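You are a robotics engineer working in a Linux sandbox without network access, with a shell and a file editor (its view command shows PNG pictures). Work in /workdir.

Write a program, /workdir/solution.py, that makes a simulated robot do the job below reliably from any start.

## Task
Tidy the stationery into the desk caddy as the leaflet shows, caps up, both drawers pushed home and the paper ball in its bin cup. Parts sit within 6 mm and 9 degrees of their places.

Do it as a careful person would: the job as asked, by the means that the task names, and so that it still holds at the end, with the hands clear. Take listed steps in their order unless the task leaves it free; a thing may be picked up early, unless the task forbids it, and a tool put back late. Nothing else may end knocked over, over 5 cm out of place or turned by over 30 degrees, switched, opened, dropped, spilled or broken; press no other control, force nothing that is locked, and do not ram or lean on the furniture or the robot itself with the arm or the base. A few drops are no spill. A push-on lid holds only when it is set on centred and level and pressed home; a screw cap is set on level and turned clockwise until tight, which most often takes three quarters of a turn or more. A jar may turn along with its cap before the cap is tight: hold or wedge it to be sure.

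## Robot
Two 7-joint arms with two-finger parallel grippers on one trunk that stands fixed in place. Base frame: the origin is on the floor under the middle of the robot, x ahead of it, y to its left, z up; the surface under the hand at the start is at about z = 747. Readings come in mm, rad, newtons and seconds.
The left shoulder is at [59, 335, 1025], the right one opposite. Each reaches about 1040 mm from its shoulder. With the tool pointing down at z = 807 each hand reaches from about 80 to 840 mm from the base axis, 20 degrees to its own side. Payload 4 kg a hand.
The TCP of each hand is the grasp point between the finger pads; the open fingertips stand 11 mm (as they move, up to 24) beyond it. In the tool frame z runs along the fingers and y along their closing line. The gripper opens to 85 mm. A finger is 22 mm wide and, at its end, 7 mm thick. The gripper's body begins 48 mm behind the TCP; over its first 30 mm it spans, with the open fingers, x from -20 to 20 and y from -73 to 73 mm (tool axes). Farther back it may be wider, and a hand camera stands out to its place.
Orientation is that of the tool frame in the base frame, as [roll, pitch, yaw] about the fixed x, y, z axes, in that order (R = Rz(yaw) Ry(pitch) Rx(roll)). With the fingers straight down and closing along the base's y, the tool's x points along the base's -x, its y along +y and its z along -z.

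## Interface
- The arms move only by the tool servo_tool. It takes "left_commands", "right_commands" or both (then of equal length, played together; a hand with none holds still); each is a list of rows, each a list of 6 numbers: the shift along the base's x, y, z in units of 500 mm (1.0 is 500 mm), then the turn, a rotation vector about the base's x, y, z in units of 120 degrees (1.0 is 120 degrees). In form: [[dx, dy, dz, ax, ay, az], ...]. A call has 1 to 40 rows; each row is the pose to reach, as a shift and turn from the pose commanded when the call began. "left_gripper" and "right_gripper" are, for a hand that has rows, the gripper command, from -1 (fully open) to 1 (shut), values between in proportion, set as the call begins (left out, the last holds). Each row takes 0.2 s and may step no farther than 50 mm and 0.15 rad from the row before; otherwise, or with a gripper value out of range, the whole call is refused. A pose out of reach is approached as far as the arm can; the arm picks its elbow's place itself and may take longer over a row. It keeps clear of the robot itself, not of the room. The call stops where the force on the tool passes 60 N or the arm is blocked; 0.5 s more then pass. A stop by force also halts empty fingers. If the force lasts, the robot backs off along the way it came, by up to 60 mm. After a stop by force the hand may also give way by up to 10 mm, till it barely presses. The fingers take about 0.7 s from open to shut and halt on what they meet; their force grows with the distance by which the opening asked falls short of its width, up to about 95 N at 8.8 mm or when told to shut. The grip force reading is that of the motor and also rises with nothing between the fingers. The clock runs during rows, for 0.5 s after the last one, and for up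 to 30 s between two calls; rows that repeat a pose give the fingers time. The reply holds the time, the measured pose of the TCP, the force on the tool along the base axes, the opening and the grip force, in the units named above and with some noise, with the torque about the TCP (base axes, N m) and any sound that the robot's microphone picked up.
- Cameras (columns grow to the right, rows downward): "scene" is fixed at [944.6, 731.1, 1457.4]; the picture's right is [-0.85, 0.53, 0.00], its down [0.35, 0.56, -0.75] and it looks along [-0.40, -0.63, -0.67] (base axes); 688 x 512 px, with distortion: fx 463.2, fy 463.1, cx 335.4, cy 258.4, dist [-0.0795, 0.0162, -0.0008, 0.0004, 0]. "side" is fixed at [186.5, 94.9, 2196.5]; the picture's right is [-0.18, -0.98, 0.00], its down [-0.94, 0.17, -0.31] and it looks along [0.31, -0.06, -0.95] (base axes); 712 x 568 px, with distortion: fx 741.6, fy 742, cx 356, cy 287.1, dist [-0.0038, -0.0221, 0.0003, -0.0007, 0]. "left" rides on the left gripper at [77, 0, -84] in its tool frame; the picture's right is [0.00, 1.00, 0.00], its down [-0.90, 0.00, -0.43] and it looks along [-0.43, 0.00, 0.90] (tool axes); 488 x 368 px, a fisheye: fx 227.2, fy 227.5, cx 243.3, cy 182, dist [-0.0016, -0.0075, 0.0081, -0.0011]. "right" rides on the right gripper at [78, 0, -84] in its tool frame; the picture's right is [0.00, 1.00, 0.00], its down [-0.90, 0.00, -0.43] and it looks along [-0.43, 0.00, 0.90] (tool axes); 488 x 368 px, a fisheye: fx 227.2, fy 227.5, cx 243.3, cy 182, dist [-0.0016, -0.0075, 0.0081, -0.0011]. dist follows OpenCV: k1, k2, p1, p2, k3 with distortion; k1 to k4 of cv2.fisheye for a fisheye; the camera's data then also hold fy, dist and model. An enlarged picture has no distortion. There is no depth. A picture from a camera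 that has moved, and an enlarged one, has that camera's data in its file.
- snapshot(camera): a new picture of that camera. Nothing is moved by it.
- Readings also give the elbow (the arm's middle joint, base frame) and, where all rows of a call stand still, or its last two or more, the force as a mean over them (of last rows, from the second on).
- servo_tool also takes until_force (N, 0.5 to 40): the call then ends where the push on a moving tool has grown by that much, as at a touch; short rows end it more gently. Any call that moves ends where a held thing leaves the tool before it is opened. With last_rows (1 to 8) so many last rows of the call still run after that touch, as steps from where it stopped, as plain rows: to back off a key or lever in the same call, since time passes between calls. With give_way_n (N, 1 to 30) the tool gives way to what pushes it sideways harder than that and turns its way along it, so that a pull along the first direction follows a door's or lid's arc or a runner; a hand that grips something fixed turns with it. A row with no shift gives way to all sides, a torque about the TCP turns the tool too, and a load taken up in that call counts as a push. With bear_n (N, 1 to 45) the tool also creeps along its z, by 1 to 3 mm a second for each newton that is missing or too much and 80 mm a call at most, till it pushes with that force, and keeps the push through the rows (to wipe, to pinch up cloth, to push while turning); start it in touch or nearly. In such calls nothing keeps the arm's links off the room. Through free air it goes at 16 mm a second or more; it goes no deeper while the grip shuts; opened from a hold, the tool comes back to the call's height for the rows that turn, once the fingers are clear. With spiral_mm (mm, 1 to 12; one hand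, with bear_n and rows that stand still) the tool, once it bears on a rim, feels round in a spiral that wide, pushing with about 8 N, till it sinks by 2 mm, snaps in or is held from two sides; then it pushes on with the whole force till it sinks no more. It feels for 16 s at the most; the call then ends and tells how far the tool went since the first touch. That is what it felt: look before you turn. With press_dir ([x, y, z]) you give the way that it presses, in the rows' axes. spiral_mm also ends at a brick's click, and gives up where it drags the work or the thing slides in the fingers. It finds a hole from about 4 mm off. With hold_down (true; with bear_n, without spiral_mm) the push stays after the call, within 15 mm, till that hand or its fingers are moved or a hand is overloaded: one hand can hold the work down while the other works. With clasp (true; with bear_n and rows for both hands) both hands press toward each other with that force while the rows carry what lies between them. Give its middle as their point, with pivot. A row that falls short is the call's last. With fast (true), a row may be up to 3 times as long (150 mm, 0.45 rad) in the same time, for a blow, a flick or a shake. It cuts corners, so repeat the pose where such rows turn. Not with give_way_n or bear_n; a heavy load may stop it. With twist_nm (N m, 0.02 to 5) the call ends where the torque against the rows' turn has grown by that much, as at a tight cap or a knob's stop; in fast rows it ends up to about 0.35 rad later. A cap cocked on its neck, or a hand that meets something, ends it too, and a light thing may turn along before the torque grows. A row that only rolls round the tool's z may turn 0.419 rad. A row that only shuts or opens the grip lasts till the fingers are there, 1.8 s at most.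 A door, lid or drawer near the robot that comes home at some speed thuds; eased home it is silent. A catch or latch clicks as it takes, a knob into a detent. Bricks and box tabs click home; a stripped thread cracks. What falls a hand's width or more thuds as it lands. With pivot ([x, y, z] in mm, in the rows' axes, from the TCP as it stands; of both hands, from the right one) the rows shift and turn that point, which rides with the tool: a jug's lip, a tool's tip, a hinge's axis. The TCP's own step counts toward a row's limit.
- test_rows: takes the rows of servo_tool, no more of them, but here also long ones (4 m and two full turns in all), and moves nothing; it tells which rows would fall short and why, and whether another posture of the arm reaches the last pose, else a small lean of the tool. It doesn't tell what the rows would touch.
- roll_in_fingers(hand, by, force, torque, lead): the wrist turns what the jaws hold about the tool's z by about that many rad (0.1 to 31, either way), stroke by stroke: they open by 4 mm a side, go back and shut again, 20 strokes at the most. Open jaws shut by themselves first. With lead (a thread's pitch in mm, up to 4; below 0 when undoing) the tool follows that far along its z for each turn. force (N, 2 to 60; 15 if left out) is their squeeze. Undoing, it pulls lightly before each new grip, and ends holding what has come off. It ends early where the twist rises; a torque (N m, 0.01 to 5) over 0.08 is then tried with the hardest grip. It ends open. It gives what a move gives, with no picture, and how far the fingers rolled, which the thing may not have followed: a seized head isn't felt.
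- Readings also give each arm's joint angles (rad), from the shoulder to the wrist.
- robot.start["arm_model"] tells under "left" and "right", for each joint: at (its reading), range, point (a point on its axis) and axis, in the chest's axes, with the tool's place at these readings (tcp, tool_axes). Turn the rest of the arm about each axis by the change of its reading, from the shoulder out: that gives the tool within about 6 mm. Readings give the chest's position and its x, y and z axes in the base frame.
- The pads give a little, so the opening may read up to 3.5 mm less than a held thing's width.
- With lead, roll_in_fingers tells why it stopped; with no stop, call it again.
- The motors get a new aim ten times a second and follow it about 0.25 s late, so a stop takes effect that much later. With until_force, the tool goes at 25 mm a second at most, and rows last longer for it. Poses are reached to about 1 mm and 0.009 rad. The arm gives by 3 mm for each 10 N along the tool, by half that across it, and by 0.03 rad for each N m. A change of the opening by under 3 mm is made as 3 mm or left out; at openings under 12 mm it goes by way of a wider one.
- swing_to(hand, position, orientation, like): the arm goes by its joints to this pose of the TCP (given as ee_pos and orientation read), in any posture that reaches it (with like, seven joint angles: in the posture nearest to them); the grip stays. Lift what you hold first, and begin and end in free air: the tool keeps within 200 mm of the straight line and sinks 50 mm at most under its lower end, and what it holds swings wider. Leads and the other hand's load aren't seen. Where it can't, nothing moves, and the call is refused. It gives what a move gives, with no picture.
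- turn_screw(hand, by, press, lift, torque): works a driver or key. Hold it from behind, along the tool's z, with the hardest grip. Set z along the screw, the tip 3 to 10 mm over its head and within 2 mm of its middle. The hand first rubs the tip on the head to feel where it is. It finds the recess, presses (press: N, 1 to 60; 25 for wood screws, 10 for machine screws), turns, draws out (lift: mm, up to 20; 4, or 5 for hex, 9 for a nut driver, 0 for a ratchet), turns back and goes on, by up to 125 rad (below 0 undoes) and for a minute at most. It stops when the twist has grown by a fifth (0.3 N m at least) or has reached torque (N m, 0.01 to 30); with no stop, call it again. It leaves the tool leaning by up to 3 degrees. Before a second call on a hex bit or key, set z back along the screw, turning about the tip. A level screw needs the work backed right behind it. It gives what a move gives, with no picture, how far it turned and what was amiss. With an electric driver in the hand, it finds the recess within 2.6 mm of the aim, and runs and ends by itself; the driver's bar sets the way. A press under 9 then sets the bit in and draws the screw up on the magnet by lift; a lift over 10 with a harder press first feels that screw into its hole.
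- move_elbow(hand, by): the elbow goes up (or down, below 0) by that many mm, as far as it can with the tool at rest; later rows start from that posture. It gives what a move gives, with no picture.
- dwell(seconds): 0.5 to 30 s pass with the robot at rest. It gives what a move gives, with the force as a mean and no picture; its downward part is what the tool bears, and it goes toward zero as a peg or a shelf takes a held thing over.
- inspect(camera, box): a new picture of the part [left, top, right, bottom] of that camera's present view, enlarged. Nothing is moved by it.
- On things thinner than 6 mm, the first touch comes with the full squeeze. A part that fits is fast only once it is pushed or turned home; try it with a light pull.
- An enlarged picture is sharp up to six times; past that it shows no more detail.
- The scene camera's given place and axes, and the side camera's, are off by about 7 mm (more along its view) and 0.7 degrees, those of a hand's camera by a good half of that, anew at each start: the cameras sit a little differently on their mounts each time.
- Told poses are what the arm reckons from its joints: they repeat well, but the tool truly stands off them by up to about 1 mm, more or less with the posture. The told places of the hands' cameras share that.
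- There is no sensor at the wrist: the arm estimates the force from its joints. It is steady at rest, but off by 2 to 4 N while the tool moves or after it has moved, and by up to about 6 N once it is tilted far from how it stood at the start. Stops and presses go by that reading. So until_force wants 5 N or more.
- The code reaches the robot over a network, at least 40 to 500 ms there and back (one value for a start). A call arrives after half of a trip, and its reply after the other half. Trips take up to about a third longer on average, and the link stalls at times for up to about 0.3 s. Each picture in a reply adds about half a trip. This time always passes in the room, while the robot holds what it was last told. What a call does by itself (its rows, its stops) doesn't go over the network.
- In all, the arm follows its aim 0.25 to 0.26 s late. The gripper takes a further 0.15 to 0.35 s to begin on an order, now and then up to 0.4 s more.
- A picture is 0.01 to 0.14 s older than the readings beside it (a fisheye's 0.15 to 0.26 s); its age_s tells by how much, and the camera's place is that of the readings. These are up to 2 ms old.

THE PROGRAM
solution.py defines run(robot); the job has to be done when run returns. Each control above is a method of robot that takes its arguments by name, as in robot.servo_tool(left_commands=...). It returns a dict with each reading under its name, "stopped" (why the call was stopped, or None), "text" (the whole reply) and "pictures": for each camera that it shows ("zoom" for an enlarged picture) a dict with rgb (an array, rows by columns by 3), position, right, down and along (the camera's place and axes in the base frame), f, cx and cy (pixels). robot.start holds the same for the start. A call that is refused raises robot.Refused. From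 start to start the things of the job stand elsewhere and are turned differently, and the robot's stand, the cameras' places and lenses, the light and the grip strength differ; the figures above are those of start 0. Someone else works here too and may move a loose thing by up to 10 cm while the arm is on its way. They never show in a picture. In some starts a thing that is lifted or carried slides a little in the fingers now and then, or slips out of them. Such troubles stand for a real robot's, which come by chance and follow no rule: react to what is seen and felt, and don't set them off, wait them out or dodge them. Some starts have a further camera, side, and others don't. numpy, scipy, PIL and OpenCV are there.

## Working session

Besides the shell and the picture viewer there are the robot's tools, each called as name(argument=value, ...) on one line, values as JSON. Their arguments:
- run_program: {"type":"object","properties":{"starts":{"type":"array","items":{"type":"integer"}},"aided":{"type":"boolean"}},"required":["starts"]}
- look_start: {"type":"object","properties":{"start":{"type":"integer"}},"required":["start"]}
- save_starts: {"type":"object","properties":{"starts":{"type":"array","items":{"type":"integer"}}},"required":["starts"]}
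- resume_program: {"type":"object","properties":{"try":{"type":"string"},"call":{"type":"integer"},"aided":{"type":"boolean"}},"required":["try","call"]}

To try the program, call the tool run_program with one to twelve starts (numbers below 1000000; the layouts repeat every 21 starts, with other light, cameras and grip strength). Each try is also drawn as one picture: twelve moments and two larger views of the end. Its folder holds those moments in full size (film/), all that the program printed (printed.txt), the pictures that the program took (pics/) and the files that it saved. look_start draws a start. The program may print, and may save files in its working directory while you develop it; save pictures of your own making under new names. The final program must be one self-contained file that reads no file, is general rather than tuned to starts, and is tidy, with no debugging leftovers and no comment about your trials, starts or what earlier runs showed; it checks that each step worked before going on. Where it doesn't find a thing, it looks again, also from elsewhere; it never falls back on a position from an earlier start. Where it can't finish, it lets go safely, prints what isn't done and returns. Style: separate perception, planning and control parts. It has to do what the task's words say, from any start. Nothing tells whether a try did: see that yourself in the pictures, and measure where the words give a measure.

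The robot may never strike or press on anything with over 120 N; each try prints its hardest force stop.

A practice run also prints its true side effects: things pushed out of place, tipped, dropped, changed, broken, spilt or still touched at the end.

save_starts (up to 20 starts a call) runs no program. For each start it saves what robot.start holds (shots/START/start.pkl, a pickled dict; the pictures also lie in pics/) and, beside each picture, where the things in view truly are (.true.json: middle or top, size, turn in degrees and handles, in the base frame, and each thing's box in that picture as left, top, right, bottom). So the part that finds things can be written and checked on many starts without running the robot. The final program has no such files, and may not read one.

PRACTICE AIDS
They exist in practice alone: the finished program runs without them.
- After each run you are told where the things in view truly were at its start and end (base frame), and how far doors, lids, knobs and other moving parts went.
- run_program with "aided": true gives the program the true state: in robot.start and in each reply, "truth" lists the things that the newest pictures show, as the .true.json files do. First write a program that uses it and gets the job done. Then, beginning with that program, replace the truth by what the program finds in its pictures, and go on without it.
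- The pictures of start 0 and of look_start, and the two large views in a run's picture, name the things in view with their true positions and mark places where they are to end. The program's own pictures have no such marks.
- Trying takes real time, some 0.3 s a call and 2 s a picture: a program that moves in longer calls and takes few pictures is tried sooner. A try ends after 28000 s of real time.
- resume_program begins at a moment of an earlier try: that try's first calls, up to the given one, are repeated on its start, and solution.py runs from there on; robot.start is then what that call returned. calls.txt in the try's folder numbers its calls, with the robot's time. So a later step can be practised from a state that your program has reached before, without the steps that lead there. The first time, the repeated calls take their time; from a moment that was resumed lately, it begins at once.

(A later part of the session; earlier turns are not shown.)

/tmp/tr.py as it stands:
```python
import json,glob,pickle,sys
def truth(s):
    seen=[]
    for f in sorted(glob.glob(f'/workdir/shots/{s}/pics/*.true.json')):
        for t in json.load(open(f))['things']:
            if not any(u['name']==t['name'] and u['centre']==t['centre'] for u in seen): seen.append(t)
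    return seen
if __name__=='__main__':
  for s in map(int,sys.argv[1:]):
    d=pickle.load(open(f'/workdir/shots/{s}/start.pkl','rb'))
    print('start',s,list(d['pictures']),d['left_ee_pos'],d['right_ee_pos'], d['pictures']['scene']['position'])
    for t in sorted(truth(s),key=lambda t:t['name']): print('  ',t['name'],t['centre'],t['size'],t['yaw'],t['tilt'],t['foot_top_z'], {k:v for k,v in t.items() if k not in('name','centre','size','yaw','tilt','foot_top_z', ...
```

View /workdir/my/scenes0.png

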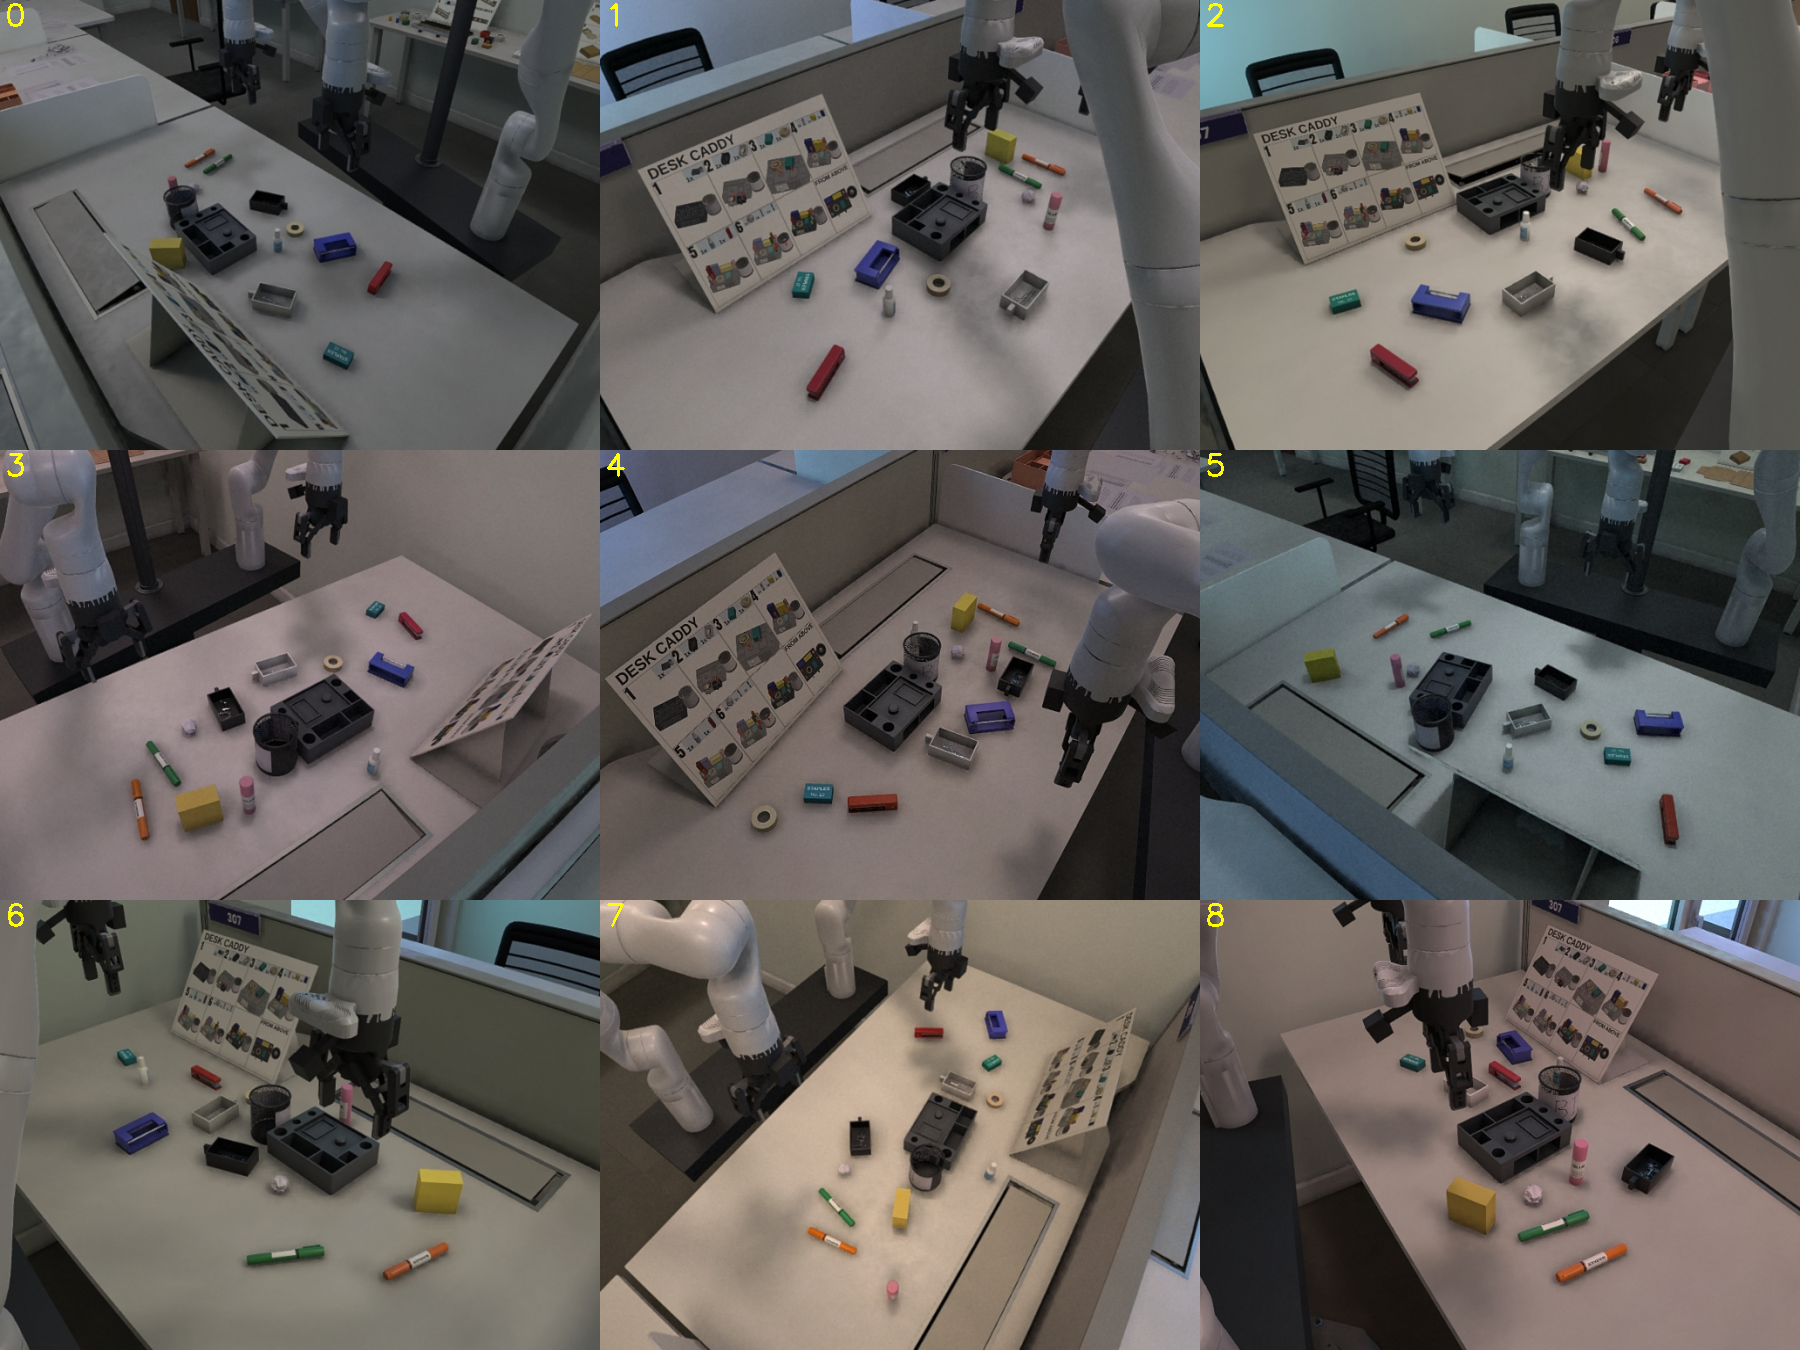

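View /workdir/my/scenes1.png

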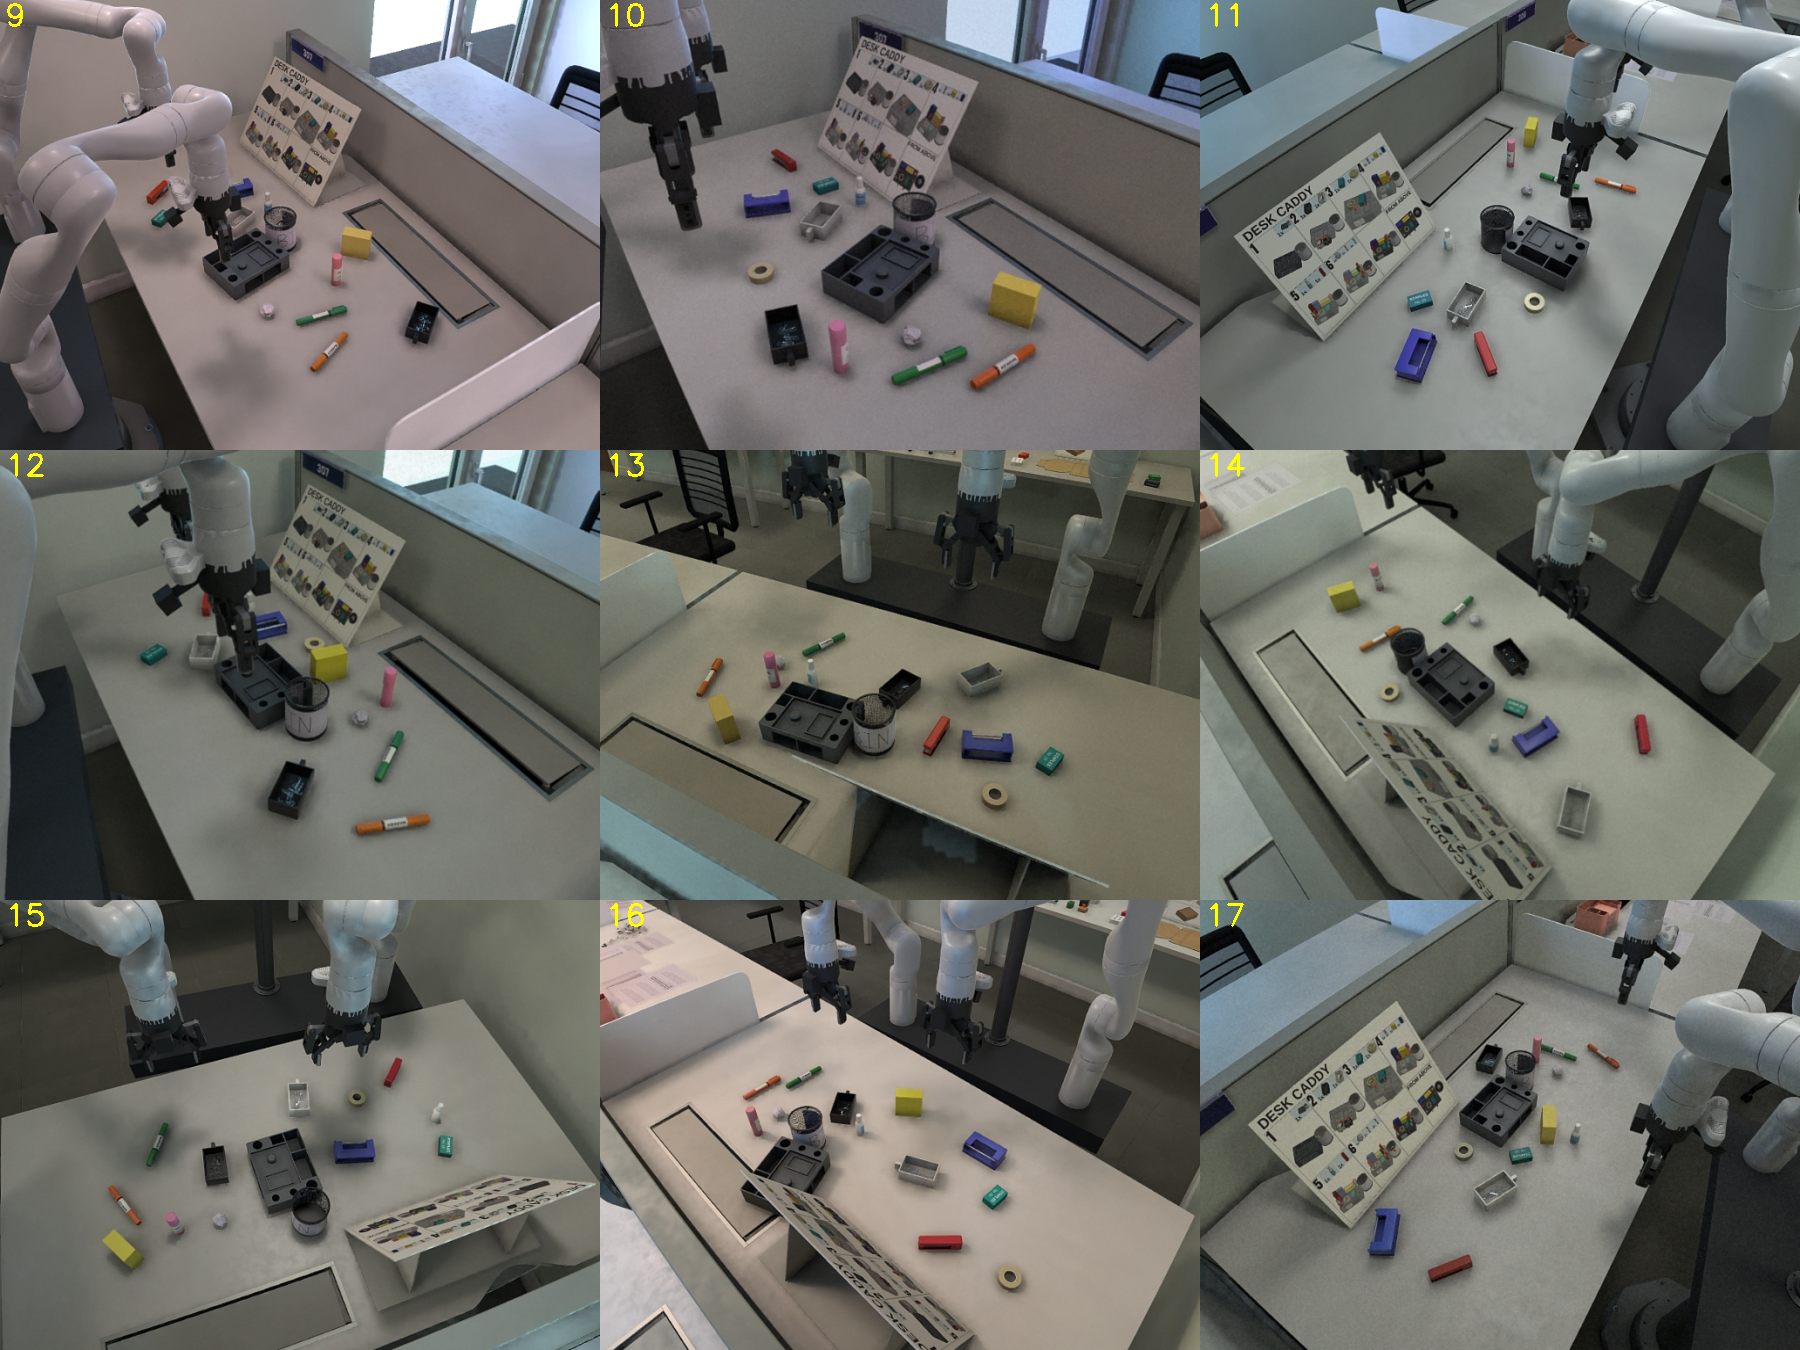

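```bash
cd /workdir; python3 - <<'E'
import sys; sys.path.insert(0,'/tmp')
from tr import truth
import pickle
for s in range(40):
    d=pickle.load(open(f'/workdir/shots/{s}/start.pkl','rb'))
    T=truth(s)
    c=[t for t in T if t['name']=='desk caddy'][0]
    l=[t for t in T if 'leaflet' in t['name']]
    print(s,len(T),'side' in d['pictures'],c['centre'],c['size'],c['yaw'],c['foot_top_z'],[(t['centre'],t['yaw']) for t in l], [(t['name'],t['tilt']) for t in T if t['tilt'] and 'marker' not in t['name']], d['pictures']['left']['rgb'].shape, d['pictures']['left']['f'],d['pictures']['left']['model'])
E
cat > solution.py <<'E'
import numpy as np, cv2, pickle
def proj(p,P):
    d=np.asarray(P,float)-p['position']
    x,y,z=d@p['right'],d@p['down'],d@p['along']
    return p['cx']+p['f']*x/z,p['cy']+p['f']*y/z
def run(robot):
    print(robot.start.get('truth'))
    T=robot.start['truth']
    T=T['things'] if isinstance(T,dict) else T
    s=robot.start['pictures']['scene']
    h,w=s['rgb'].shape[:2]
    r=robot.inspect(camera='scene',box=[40,100,320,360])
    print(r['text']); print({k:(v.shape if k=='rgb' else v) for k,v in r['pictures']['zoom'].items()})
    for b in ([40,110,180,260],[150,100,320,250],[70,220,210,360],[180,190,320,320],[230,200,310,280],[330,170,460,300]):
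        robot.inspect(camera='scene',box=b)
E
```

```text
0 14 True [715.0, -39.0, 794.0] [253.0, 133.0, 93.0] -82.0 [747.0, 840.0] [([850.0, 360.0, 884.0], -79.0)] [] (368, 488, 3) 227.2 fisheye
1 13 True [663.0, -71.0, 806.0] [269.0, 142.0, 99.0] -89.0 [756.0, 855.0] [] [] (368, 488, 3) 227.2 fisheye
2 13 True [753.0, -181.0, 795.0] [266.0, 140.0, 98.0] -103.0 [746.0, 844.0] [] [] (368, 488, 3) 227.2 fisheye
3 13 True [705.0, -52.0, 791.0] [271.0, 142.0, 99.0] -98.0 [741.0, 840.0] [] [] (368, 488, 3) 227.2 fisheye
4 13 True [706.0, -232.0, 798.0] [260.0, 137.0, 95.0] -105.0 [750.0, 845.0] [] [] (368, 488, 3) 227.2 fisheye
5 13 True [717.0, -254.0, 803.0] [266.0, 140.0, 98.0] 7.0 [754.0, 851.0] [] [] (368, 488, 3) 227.2 fisheye
6 13 True [694.0, -152.0, 805.0] [254.0, 134.0, 93.0] 93.0 [759.0, 852.0] [] [] (368, 488, 3) 227.2 fisheye
7 14 True [655.0, -27.0, 790.0] [256.0, 135.0, 94.0] -84.0 [743.0, 837.0] [([900.0, 274.0, 870.0], -83.0)] [] (368, 488, 3) 227.2 fisheye
8 13 True [651.0, 31.0, 795.0] [272.0, 143.0, 100.0] 17.0 [745.0, 845.0] [] [] (368, 488, 3) 227.2 fisheye
9 13 True [625.0, -93.0, 799.0] [270.0, 142.0, 99.0] 16.0 [749.0, 849.0] [] [] (368, 488, 3) 227.2 fisheye
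10 13 True [730.0, -57.0, 807.0] [270.0, 142.0, 99.0] 31.0 [758.0, 857.0] [] [] (368, 488, 3) 227.2 fisheye
11 13 True [543.0, 69.0, 806.0] [268.0, 141.0, 98.0] -4.0 [757.0, 855.0] [] [] (368, 488, 3) 227.2 fisheye
12 13 True [582.0, 106.0, 809.0] [274.0, 144.0, 100.0] -79.0 [759.0, 859.0] [] [] (368, 488, 3) 227.2 fisheye
13 13 True [676.0, -26.0, 791.0] [267.0, 141.0, 98.0] 96.0 [742.0, 840.0] [] [] (368, 488, 3) 227.2 fisheye
14 13 True [624.0, -186.0, 792.0] [271.0, 143.0, 100.0] -87.0 [742.0, 842.0] [] [] (368, 488, 3) 227.2 fisheye
15 14 True [663.0, -113.0, 806.0] [253.0, 133.0, 93.0] 4.0 [759.0, 852.0] [([871.0, 194.0, 890.0], -86.0)] [] (368, 488, 3) 227.2 fisheye
16 13 True [770.0, -100.0, 803.0] [261.0, 137.0, 96.0] -163.0 [754.0, 852.0] [] [('desk caddy', 1)] (368, 488, 3) 227.2 fisheye
17 13 True [749.0, -211.0, 796.0] [265.0, 139.0, 97.0] -101.0 [747.0, 844.0] [] [] (368, 488, 3) 227.2 fisheye
18 13 True [771.0, -93.0, 803.0] [272.0, 143.0, 100.0] 7.0 [753.0, 854.0] [] [] (368, 488, 3) 227.2 fisheye
19 13 True [720.0, -168.0, 806.0] [261.0, 138.0, 96.0] -128.0 [758.0, 854.0] [] [] (368, 488, 3) 227.2 fisheye
20 13 True [792.0, -90.0, 804.0] [263.0, 138.0, 96.0] 168.0 [754.0, 853.0] [] [('desk caddy', 1)] (368, 488, 3) 227.2 fisheye
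21 13 True [715.0, -39.0, 794.0] [253.0, 133.0, 93.0] -82.0 [747.0, 840.0] [] [] (368, 488, 3) 227.2 fisheye
22 14 True [663.0, -71.0, 806.0] [269.0, 142.0, 99.0] -89.0 [756.0, 855.0] [([914.0, 254.0, 890.0], -92.0)] [] (368, 488, 3) 227.2 fisheye
23 13 True [753.0, -181.0, 795.0] [266.0, 140.0, 98.0] -103.0 [746.0, 844.0] [] [] (368, 488, 3) 227.2 fisheye
24 13 True [705.0, -52.0, 791.0] [271.0, 142.0, 99.0] -98.0 [741.0, 840.0] [] [] (368, 488, 3) 227.2 fisheye
25 13 True [706.0, -232.0, 798.0] [260.0, 137.0, 95.0] -105.0 [750.0, 845.0] [] [] (368, 488, 3) 227.2 fisheye
26 13 True [717.0, -253.0, 803.0] [266.0, 140.0, 98.0] 7.0 [754.0, 851.0] [] [] (368, 488, 3) 227.2 fisheye
27 13 True [694.0, -152.0, 805.0] [254.0, 134.0, 93.0] 93.0 [759.0, 852.0] [] [] (368, 488, 3) 227.2 fisheye
28 13 True [655.0, -27.0, 790.0] [256.0, 135.0, 94.0] -84.0 [743.0, 837.0] [] [] (368, 488, 3) 227.2 fisheye
29 13 True [651.0, 31.0, 795.0] [272.0, 143.0, 100.0] 17.0 [745.0, 845.0] [] [] (368, 488, 3) 227.2 fisheye
30 13 True [625.0, -93.0, 799.0] [270.0, 142.0, 99.0] 16.0 [749.0, 849.0] [] [] (368, 488, 3) 227.2 fisheye
31 13 True [730.0, -57.0, 807.0] [270.0, 142.0, 99.0] 31.0 [758.0, 857.0] [] [] (368, 488, 3) 227.2 fisheye
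32 13 True [543.0, 69.0, 806.0] [268.0, 141.0, 98.0] -4.0 [757.0, 855.0] [] [] (368, 488, 3) 227.2 fisheye
33 14 True [582.0, 106.0, 809.0] [274.0, 144.0, 100.0] -79.0 [759.0, 859.0] [([888.0, 421.0, 887.0], -83.0)] [] (368, 488, 3) 227.2 fisheye
34 13 True [676.0, -26.0, 791.0] [267.0, 141.0, 98.0] 96.0 [742.0, 840.0] [] [] (368, 488, 3) 227.2 fisheye
35 13 True [624.0, -186.0, 792.0] [271.0, 143.0, 100.0] -87.0 [742.0, 842.0] [] [] (368, 488, 3) 227.2 fisheye
36 13 True [663.0, -113.0, 806.0] [253.0, 133.0, 93.0] 4.0 [759.0, 852.0] [] [] (368, 488, 3) 227.2 fisheye
37 13 True [770.0, -100.0, 803.0] [261.0, 137.0, 96.0] -163.0 [754.0, 852.0] [] [('desk caddy', 1)] (368, 488, 3) 227.2 fisheye
38 13 True [749.0, -211.0, 796.0] [265.0, 139.0, 97.0] -101.0 [747.0, 844.0] [] [] (368, 488, 3) 227.2 fisheye
39 13 True [771.0, -93.0, 803.0] [272.0, 143.0, 100.0] 7.0 [753.0, 854.0] [] [] (368, 488, 3) 227.2 fisheye
```

run_program(starts=[1], aided=true)

```text
start 1: the program ran to its end; ended at 2 s after 7 calls; force stops 0; side effects: none; picture: runs/004_start1/film.png
truly, at the start (base frame, mm): desk caddy middle [663.0, -71.0, 806.0], turned -89.0 degrees; pocket punch middle [674.0, 167.0, 774.0], turned 106.0 degrees; pocket stapler middle [562.0, 412.0, 771.0], turned -72.0 degrees; memo block middle [726.0, -389.0, 794.0], turned -2.0 degrees; paste stick middle [470.0, -203.0, 805.0], turned -156.0 degrees; correction fluid middle [577.0, 237.0, 793.0], turned 6.0 degrees; board marker middle [626.0, -331.0, 766.0], turned -93.0 degrees; board marker middle [607.0, -429.0, 766.0], turned 90.0 degrees; sticky tape middle [547.0, 122.0, 764.0], turned 3.0 degrees; staple box middle [751.0, 308.0, 766.0], turned 38.0 degrees; clip drawer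 middle [400.0, 43.0, 774.0], turned -179.0 degrees; clip drawer middle [793.0, -86.0, 774.0], turned 1.0 degrees; paper ball middle [559.0, -262.0, 773.0], turned -76.0 degrees
truly, at the end (base frame, mm): desk caddy middle [663.0, -71.0, 806.0], turned -89.0 degrees; pocket punch middle [674.0, 167.0, 774.0], turned 106.0 degrees; pocket stapler middle [562.0, 412.0, 771.0], turned -72.0 degrees; memo block middle [726.0, -389.0, 794.0], turned -2.0 degrees; paste stick middle [470.0, -203.0, 805.0], turned -156.0 degrees; correction fluid middle [577.0, 237.0, 793.0], turned 6.0 degrees; board marker middle [626.0, -331.0, 766.0], turned -93.0 degrees; board marker middle [607.0, -429.0, 766.0], turned 90.0 degrees; sticky tape middle [547.0, 122.0, 764.0], turned 3.0 degrees; staple box middle [751.0, 308.0, 766.0], turned 38.0 degrees; clip drawer middle [400.0, 43.0, 774.0], turned -179.0 degrees; clip drawer middle [793.0, -86.0, 774.0], turned 1.0 degrees; paper ball middle [559.0, -262.0, 773.0], turned -76.0 degrees
[{'name': 'desk caddy', 'centre': [663.0, -71.0, 806.0], 'size': [269.0, 142.0, 99.0], 'yaw': -89.0, 'tilt': 0, 'foot_top_z': [756.0, 855.0]}, {'name': 'pocket punch', 'centre': [674.0, 167.0, 774.0], 'size': [102.0, 57.0, 35.0], 'yaw': 106.0, 'tilt': 0, 'foot_top_z': [756.0, 792.0]}, {'name': 'pocket stapler', 'centre': [562.0, 412.0, 771.0], 'size': [96.0, 22.0, 29.0], 'yaw': -72.0, 'tilt': 0, 'foot_top_z': [756.0, 786.0]}, {'name': 'memo block', 'centre': [726.0, -389.0, 794.0], 'size': [75.0, 35.0, 75.0], 'yaw': -2.0, 'tilt': 0, 'foot_top_z': [756.0, 831.0]}, {'name': 'paste stick', 'centre': [470.0, -203.0, 805.0], 'size': [26.0, 26.0, 96.0], 'yaw': -156.0, 'tilt': 0, 'foot_top_z': [756.0, 853.0]}, {'name': 'correction fluid', 'centre':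 [577.0, 237.0, 793.0], 'size': [24.0, 24.0, 74.0], 'yaw': 6.0, 'tilt': 0, 'foot_top_z': [756.0, 830.0]}, {'name': 'board marker', 'centre': [626.0, -331.0, 766.0], 'size': [18.0, 20.0, 130.0], 'yaw': -93.0, 'tilt': 90, 'foot_top_z': [752.0, 780.0]}, {'name': 'board marker', 'centre': [607.0, -429.0, 766.0], 'size': [18.0, 20.0, 130.0], 'yaw': 90.0, 'tilt': 90, 'foot_top_z': [752.0, 780.0]}, {'name': 'sticky tape', 'centre': [547.0, 122.0, 764.0], 'size': [49.0, 49.0, 16.0], 'yaw': 3.0, 'tilt': 0, 'foot_top_z': [757.0, 772.0]}, {'name': 'staple box', 'centre': [751.0, 308.0, 766.0], 'size': [33.0, 55.0, 20.0], 'yaw': 38.0, 'tilt': 0, 'foot_top_z': [756.0, 776.0]}, {'name': 'clip drawer', 'centre': [400.0, 43.0, 774.0], 'size': [56.0, 110.0, 35.0], 'yaw': -179.0, 'tilt': 0, 'foot_top_z': [756.0, 791.0]}, {'name': 'clip drawer', 'centre': [793.0, -86.0, 774.0], 'size': [56.0, 110.0, 35.0], 'yaw': 1.0, 'tilt': 0, 'foot_top_z': [756.0, 791.0]}, {'name': 'paper ball', 'centre': [559.0, -262.0, 773.0], 'size': [34.0, 37.0, 33.0], 'yaw': -76.0, 'tilt': 0, 'foot_top_z': [756.0, 789.0]}]
1.90 times; it has an f, cx and cy of its own
{'position': array([ 176.4,  657.3, 1472.2]), 'right': array([-0.7386, -0.6741,  0.    ]), 'down': array([-0.4404,  0.4825, -0.7572]), 'along': array([ 0.5104, -0.5593, -0.6532]), 'f': 1007.2, 'cx': 648.5, 'cy': 310.5, 'age_s': 0.022, 'rgb': (510, 688, 3)}
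```

```bash
cd /workdir; ls -R runs/004_start1; cat runs/004_start1/calls.txt; python3 -c "
import cv2,numpy as np,glob
f=sorted(glob.glob('runs/004_start1/pics/*zoom.png'))
ims=[cv2.copyMakeBorder(i,0,700-i.shape[0],0,700-i.shape[1],0) for i in map(cv2.imread,f)]
cv2.imwrite('my/a.png',np.vstack([np.hstack(ims[1:3]),np.hstack(ims[3:5])]))
cv2.imwrite('my/b.png',np.hstack(ims[5:7]))
"
```

```text
runs/004_start1:
calls.txt
film
film.png
pics
printed.txt
solution.py

runs/004_start1/film:
00_0s.png
01_0s.png
02_0s.png
03_0s.png
04_0s.png
05_0s.png
06_2s.png
07_2s.png
08_2s.png
09_2s.png
10_2s.png
11_2s.png

runs/004_start1/pics:
000_left.json
000_left.png
000_right.json
000_right.png
000_scene.json
000_scene.png
000_side.json
000_side.png
001_zoom.json
001_zoom.png
002_zoom.json
002_zoom.png
003_zoom.json
003_zoom.png
004_zoom.json
004_zoom.png
005_zoom.json
005_zoom.png
006_zoom.json
006_zoom.png
007_zoom.json
007_zoom.png
1 0.1 s inspect
2 0.5 s inspect
3 0.8 s inspect
4 1.1 s inspect
5 1.4 s inspect
6 1.7 s inspect
7 2.0 s inspect
```

View /workdir/my/a.png

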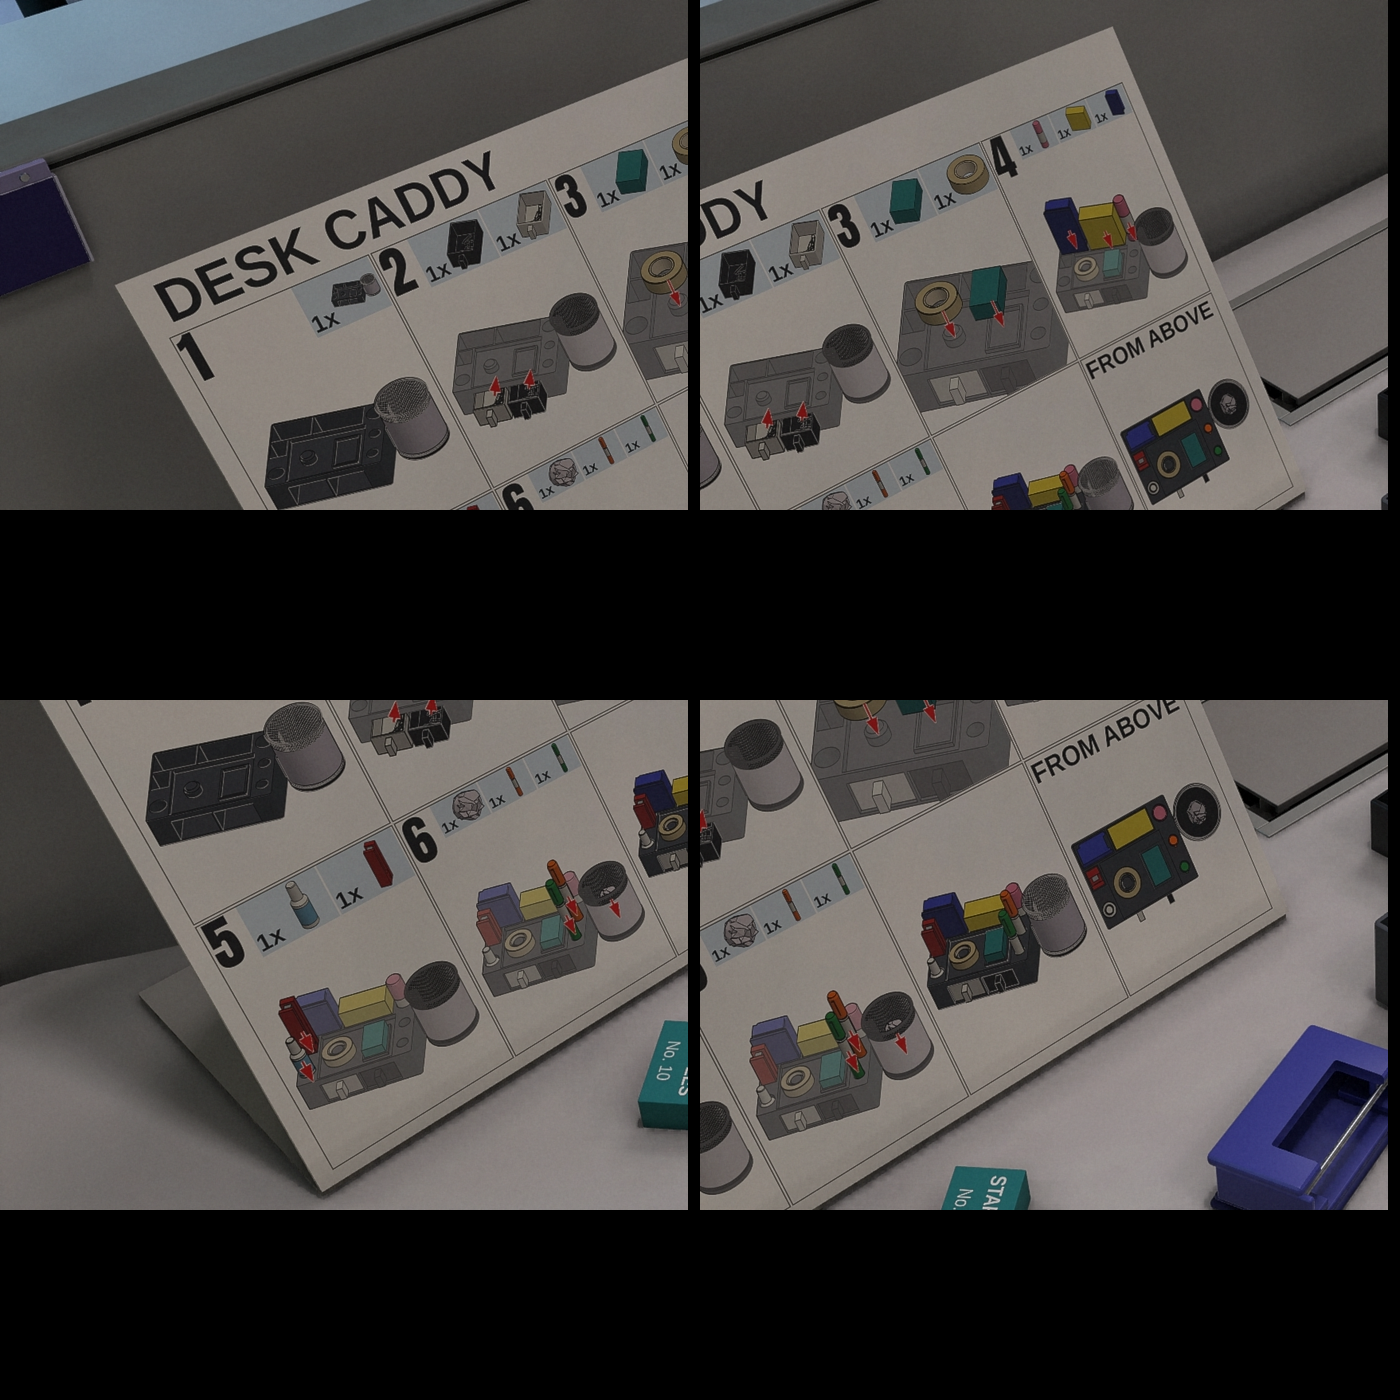

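View /workdir/runs/004_start1/film.png

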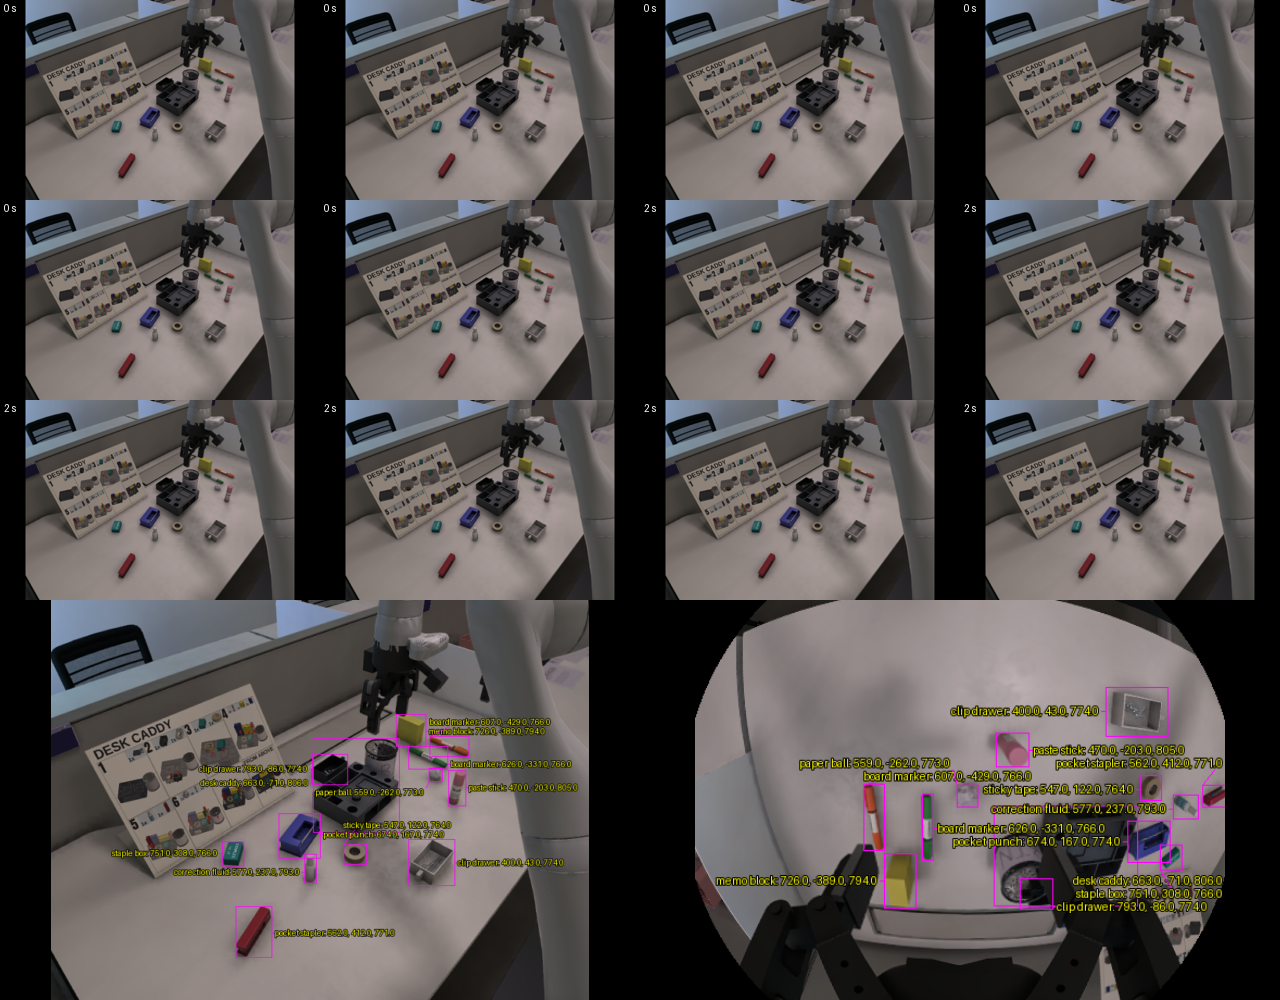

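```bash
cd /workdir; mkdir -p dev; cat > dev/base.py <<'E'
import numpy as np, cv2, pickle, time
from scipy.spatial.transform import Rotation as Rot
def Rz(a): return Rot.from_euler('z',a).as_matrix()
def Ry(a): return Rot.from_euler('y',a).as_matrix()
def Rx(a): return Rot.from_euler('x',a).as_matrix()
DOWN=np.diag([-1.,1,-1])
def proj(p,P):
    d=np.atleast_2d(np.asarray(P,float))-p['position']
    c=d@np.array([p['right'],p['down'],p['along']]).T
    x,y=c[:,0]/c[:,2],c[:,1]/c[:,2]
    k=p.get('dist')
    if p.get('model')=='fisheye':
        r=np.hypot(c[:,0],c[:,1]); t=np.arctan2(r,c[:,2])
        td=t*(1+k[0]*t**2+k[1]*t**4+k[2]*t**6+k[3]*t**8)
        x,y=c[:,0]/r*td,c[:,1]/r*td
    elif k is not None:
        r2=x*x+y*y; g=1+k[0]*r2+k[1]*r2**2+k[4]*r2**3
        x,y=x*g,y*g
    return np.c_[p['cx']+p['f']*x,p['cy']+p.get('fy',p['f'])*y]
class B:
    def __init__(s,robot): s.r=robot; s.last=robot.start; s.log=[]
    def pose(s,h): return np.array(s.last[h+'_ee_pos']),Rot.from_euler('xyz',s.last[h+'_orientation']).as_matrix()
    def go(s,h,p,R,step=45,grip=None,**kw):
        p0,R0=s.pose(h); d=np.array(p)-p0; w=Rot.from_matrix(R@R0.T).as_rotvec()
        n=int(max(np.linalg.norm(d)/step,np.linalg.norm(w)/0.13))+1
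        rows=[list(np.r_[d*i/n/500,w*i/n/np.radians(120)]) for i in range(1,n+1)]
        rows+=rows[-1:]
        a={h+'_commands':rows}
        if grip is not None: a[h+'_gripper']=grip
        t=time.time()
        s.last=s.r.servo_tool(**a,**kw)
        p1,R1=s.pose(h)
        print('go',h,np.round(p),'err',np.round(p1-p,1),np.round(Rot.from_matrix(R1@R.T).as_rotvec(),3),s.last['stopped'],'rt',round(time.time()-t,1),list(s.last['pictures']))
        return s.last
    def zoom(s,cam,P,rad):
        p=s.last['pictures'].get(cam) or s.r.snapshot(camera=cam)['pictures'][cam]
        u=proj(p,P)[0]; k=p['f']*rad/np.linalg.norm(np.array(P)-p['position'])
        H,W=p['rgb'].shape[:2]
        b=[max(0,u[0]-k*W/H),max(0,u[1]-k),min(W,u[0]+k*W/H),min(H,u[1]+k)]
        t=time.time()
        r=s.r.inspect(camera=cam,box=[int(x) for x in b])
        print('zoom',b,r['text'][:100],round(time.time()-t,1))
        return r['pictures']['zoom']
E
cat dev/base.py - > solution.py <<'E'
def run(robot):
    b=B(robot)
    r=b.go('left',[640,280,1060],Ry(-0.6)@DOWN)
    print(r['text'])
    b.zoom('left',[910,260,890],170)
    b.zoom('left',[860,150,830],50)
    b.zoom('left',[860,260,830],50)
    r=b.go('right',[700,-60,1000],Ry(0.2)@DOWN)
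    b.zoom('right',[663,-71,800],110)
E
```

```text
(no output)
```

run_program(starts=[1], aided=true)

```text
start 1: the program ran to its end; ended at 8 s after 10 calls; force stops 0; side effects: none; picture: runs/005_start1/film.png
truly, at the start (base frame, mm): desk caddy middle [663.0, -71.0, 806.0], turned -89.0 degrees; pocket punch middle [674.0, 167.0, 774.0], turned 106.0 degrees; pocket stapler middle [562.0, 412.0, 771.0], turned -72.0 degrees; memo block middle [726.0, -389.0, 794.0], turned -2.0 degrees; paste stick middle [470.0, -203.0, 805.0], turned -156.0 degrees; correction fluid middle [577.0, 237.0, 793.0], turned 6.0 degrees; board marker middle [626.0, -331.0, 766.0], turned -93.0 degrees; board marker middle [607.0, -429.0, 766.0], turned 90.0 degrees; sticky tape middle [547.0, 122.0, 764.0], turned 3.0 degrees; staple box middle [751.0, 308.0, 766.0], turned 38.0 degrees; clip drawer middle [400.0, 43.0, 774.0], turned -179.0 degrees; clip drawer middle [793.0, -86.0, 774.0], turned 1.0 degrees; paper ball middle [559.0, -262.0, 773.0], turned -76.0 degrees
truly, at the end (base frame, mm): desk caddy middle [663.0, -71.0, 806.0], turned -89.0 degrees; pocket punch middle [674.0, 167.0, 774.0], turned 106.0 degrees; pocket stapler middle [562.0, 412.0, 771.0], turned -72.0 degrees; memo block middle [726.0, -389.0, 794.0], turned -2.0 degrees; paste stick middle [470.0, -203.0, 805.0], turned -156.0 degrees; correction fluid middle [577.0, 237.0, 793.0], turned 6.0 degrees; board marker middle [626.0, -331.0, 766.0], turned -93.0 degrees; board marker middle [607.0, -429.0, 766.0], turned 90.0 degrees; sticky tape middle [547.0, 122.0, 764.0], turned 3.0 degrees; staple box middle [751.0, 308.0, 766.0], turned 38.0 degrees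; clip drawer middle [400.0, 43.0, 774.0], turned -179.0 degrees; clip drawer middle [793.0, -86.0, 774.0], turned 1.0 degrees; paper ball middle [559.0, -262.0, 773.0], turned -76.0 degrees; desk caddy leaflet middle [914.0, 254.0, 890.0], turned -92.0 degrees; end desk cable flap middle [934.0, -259.0, 757.0], turned to -0.0 degrees (shut 0.0, open 95.0)
truly, parts that move: end desk cable flap turns from 0 (shut) to 95 (open) degrees: -0 at the start, -0 to -0 on the way, -0 at the end
go left [ 640  280 1060] err [-0.3  0.7  0.5] [ 0.    -0.004 -0.002] None rt 0.9 []
time_s: 2.2
left_ee_pos: [639.7, 280.7, 1060.5]
left_orientation: [3.141, 0.604, 3.139]
left_wrist_force: [-2.5, 1.7, 0.5]
left_torque: [0.02, -0.6, -0.02]
left_gripper_width: 85.1
left_finger_force: 0.1
left_joint angles: [-0.103, 0.291, -0.29, 1.662, 0.288, 0.616, 2.81]
left_elbow: [178.0, 347.9, 1428.0]
right_ee_pos: [468.7, -275.2, 1050.7]
right_orientation: [3.14, 0.001, 3.141]
right_wrist_force: [0.2, 0.0, 0.1]
right_torque: [-0.16, 0.03, -0.12]
right_gripper_width: 85.1
right_finger_force: 0.0
right_joint angles: [-0.661, 0.545, -1.293, 1.52, 0.524, 1.47, 2.498]
right_elbow: [221.9, -469.1, 1387.9]
left joints allow a turn about the tool's z of: [0.873, -6.283]
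chest position: [0.0, -0.0, 1024.7]
chest axes: [[1.0, 0.0, 0.0], [0.0, 1.0, 0.0], [0.0, 0.0, 1.0]]
zoom [np.float64(112.84700048484466), np.float64(102.38596827725227), np.float64(351.1868864313042), np.float64(282.1176855483529)] 1.70 times; it has an f, cx and cy of its own 0.5
zoom [np.float64(139.96751327606458), np.float64(125.91679277132006), np.float64(208.50506212707634), np.float64(177.60084600323057)] 6.14 times; it has an f, cx and cy of its own 0.4
zoom [np.float64(195.91994024780425), np.float64(123.75910069143536), np.float64(267.6702069262234), np.float64(177.86585917024323)] 6.55 times; it has an f, cx and cy of its own 0.4
go right [ 700  -60 1000] err [-51.9 -48.4  11.9] [ 0.001 -0.046 -0.004] None rt 1.2 []
zoom [np.float64(165.68672689092497), np.float64(94.10606770018015), np.float64(373.5553693270191), np.float64(250.85947019297245)] 2.02 times; it has an f, cx and cy of its own 0.5
```

```bash
cd /workdir; cat > dev/sheet.py <<'E'
import cv2,numpy as np,glob,sys
def sheet(files,out,cols=3,scale=1.0,gain=True,label=True):
    ims=[]
    for f in files:
        i=cv2.imread(f) if isinstance(f,str) else f
        if gain:
            i=np.clip(255*(i/np.percentile(i,99.5))**0.75,0,255).astype(np.uint8)
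        if scale!=1: i=cv2.resize(i,None,fx=scale,fy=scale,interpolation=cv2.INTER_CUBIC if scale>1 else cv2.INTER_AREA)
        if label and isinstance(f,str): cv2.putText(i,f.split('/')[-1][:-4],(3,14),0,0.5,(0,255,255),1)
        ims.append(i)
    H=max(i.shape[0] for i in ims);W=max(i.shape[1] for i in ims)
    ims=[cv2.copyMakeBorder(i,0,H-i.shape[0],0,W-i.shape[1],0) for i in ims]
    while len(ims)%cols: ims.append(ims[0]*0)
    cv2.imwrite(out,np.vstack([np.hstack(ims[k:k+cols]) for k in range(0,len(ims),cols)]))
if __name__=='__main__':
    sheet(sys.argv[4:],sys.argv[1],int(sys.argv[2]),float(sys.argv[3]))
E
ls runs/005_start1/pics; python3 dev/sheet.py my/a.png 3 1 runs/005_start1/pics/00[1-9]*.png
```

```text
000_left.json
000_left.png
000_right.json
000_right.png
000_scene.json
000_scene.png
000_side.json
000_side.png
002_left.json
002_left.png
003_zoom.json
003_zoom.png
004_left.json
004_left.png
005_zoom.json
005_zoom.png
006_left.json
006_left.png
007_zoom.json
007_zoom.png
010_right.json
010_right.png
011_zoom.json
011_zoom.png
```

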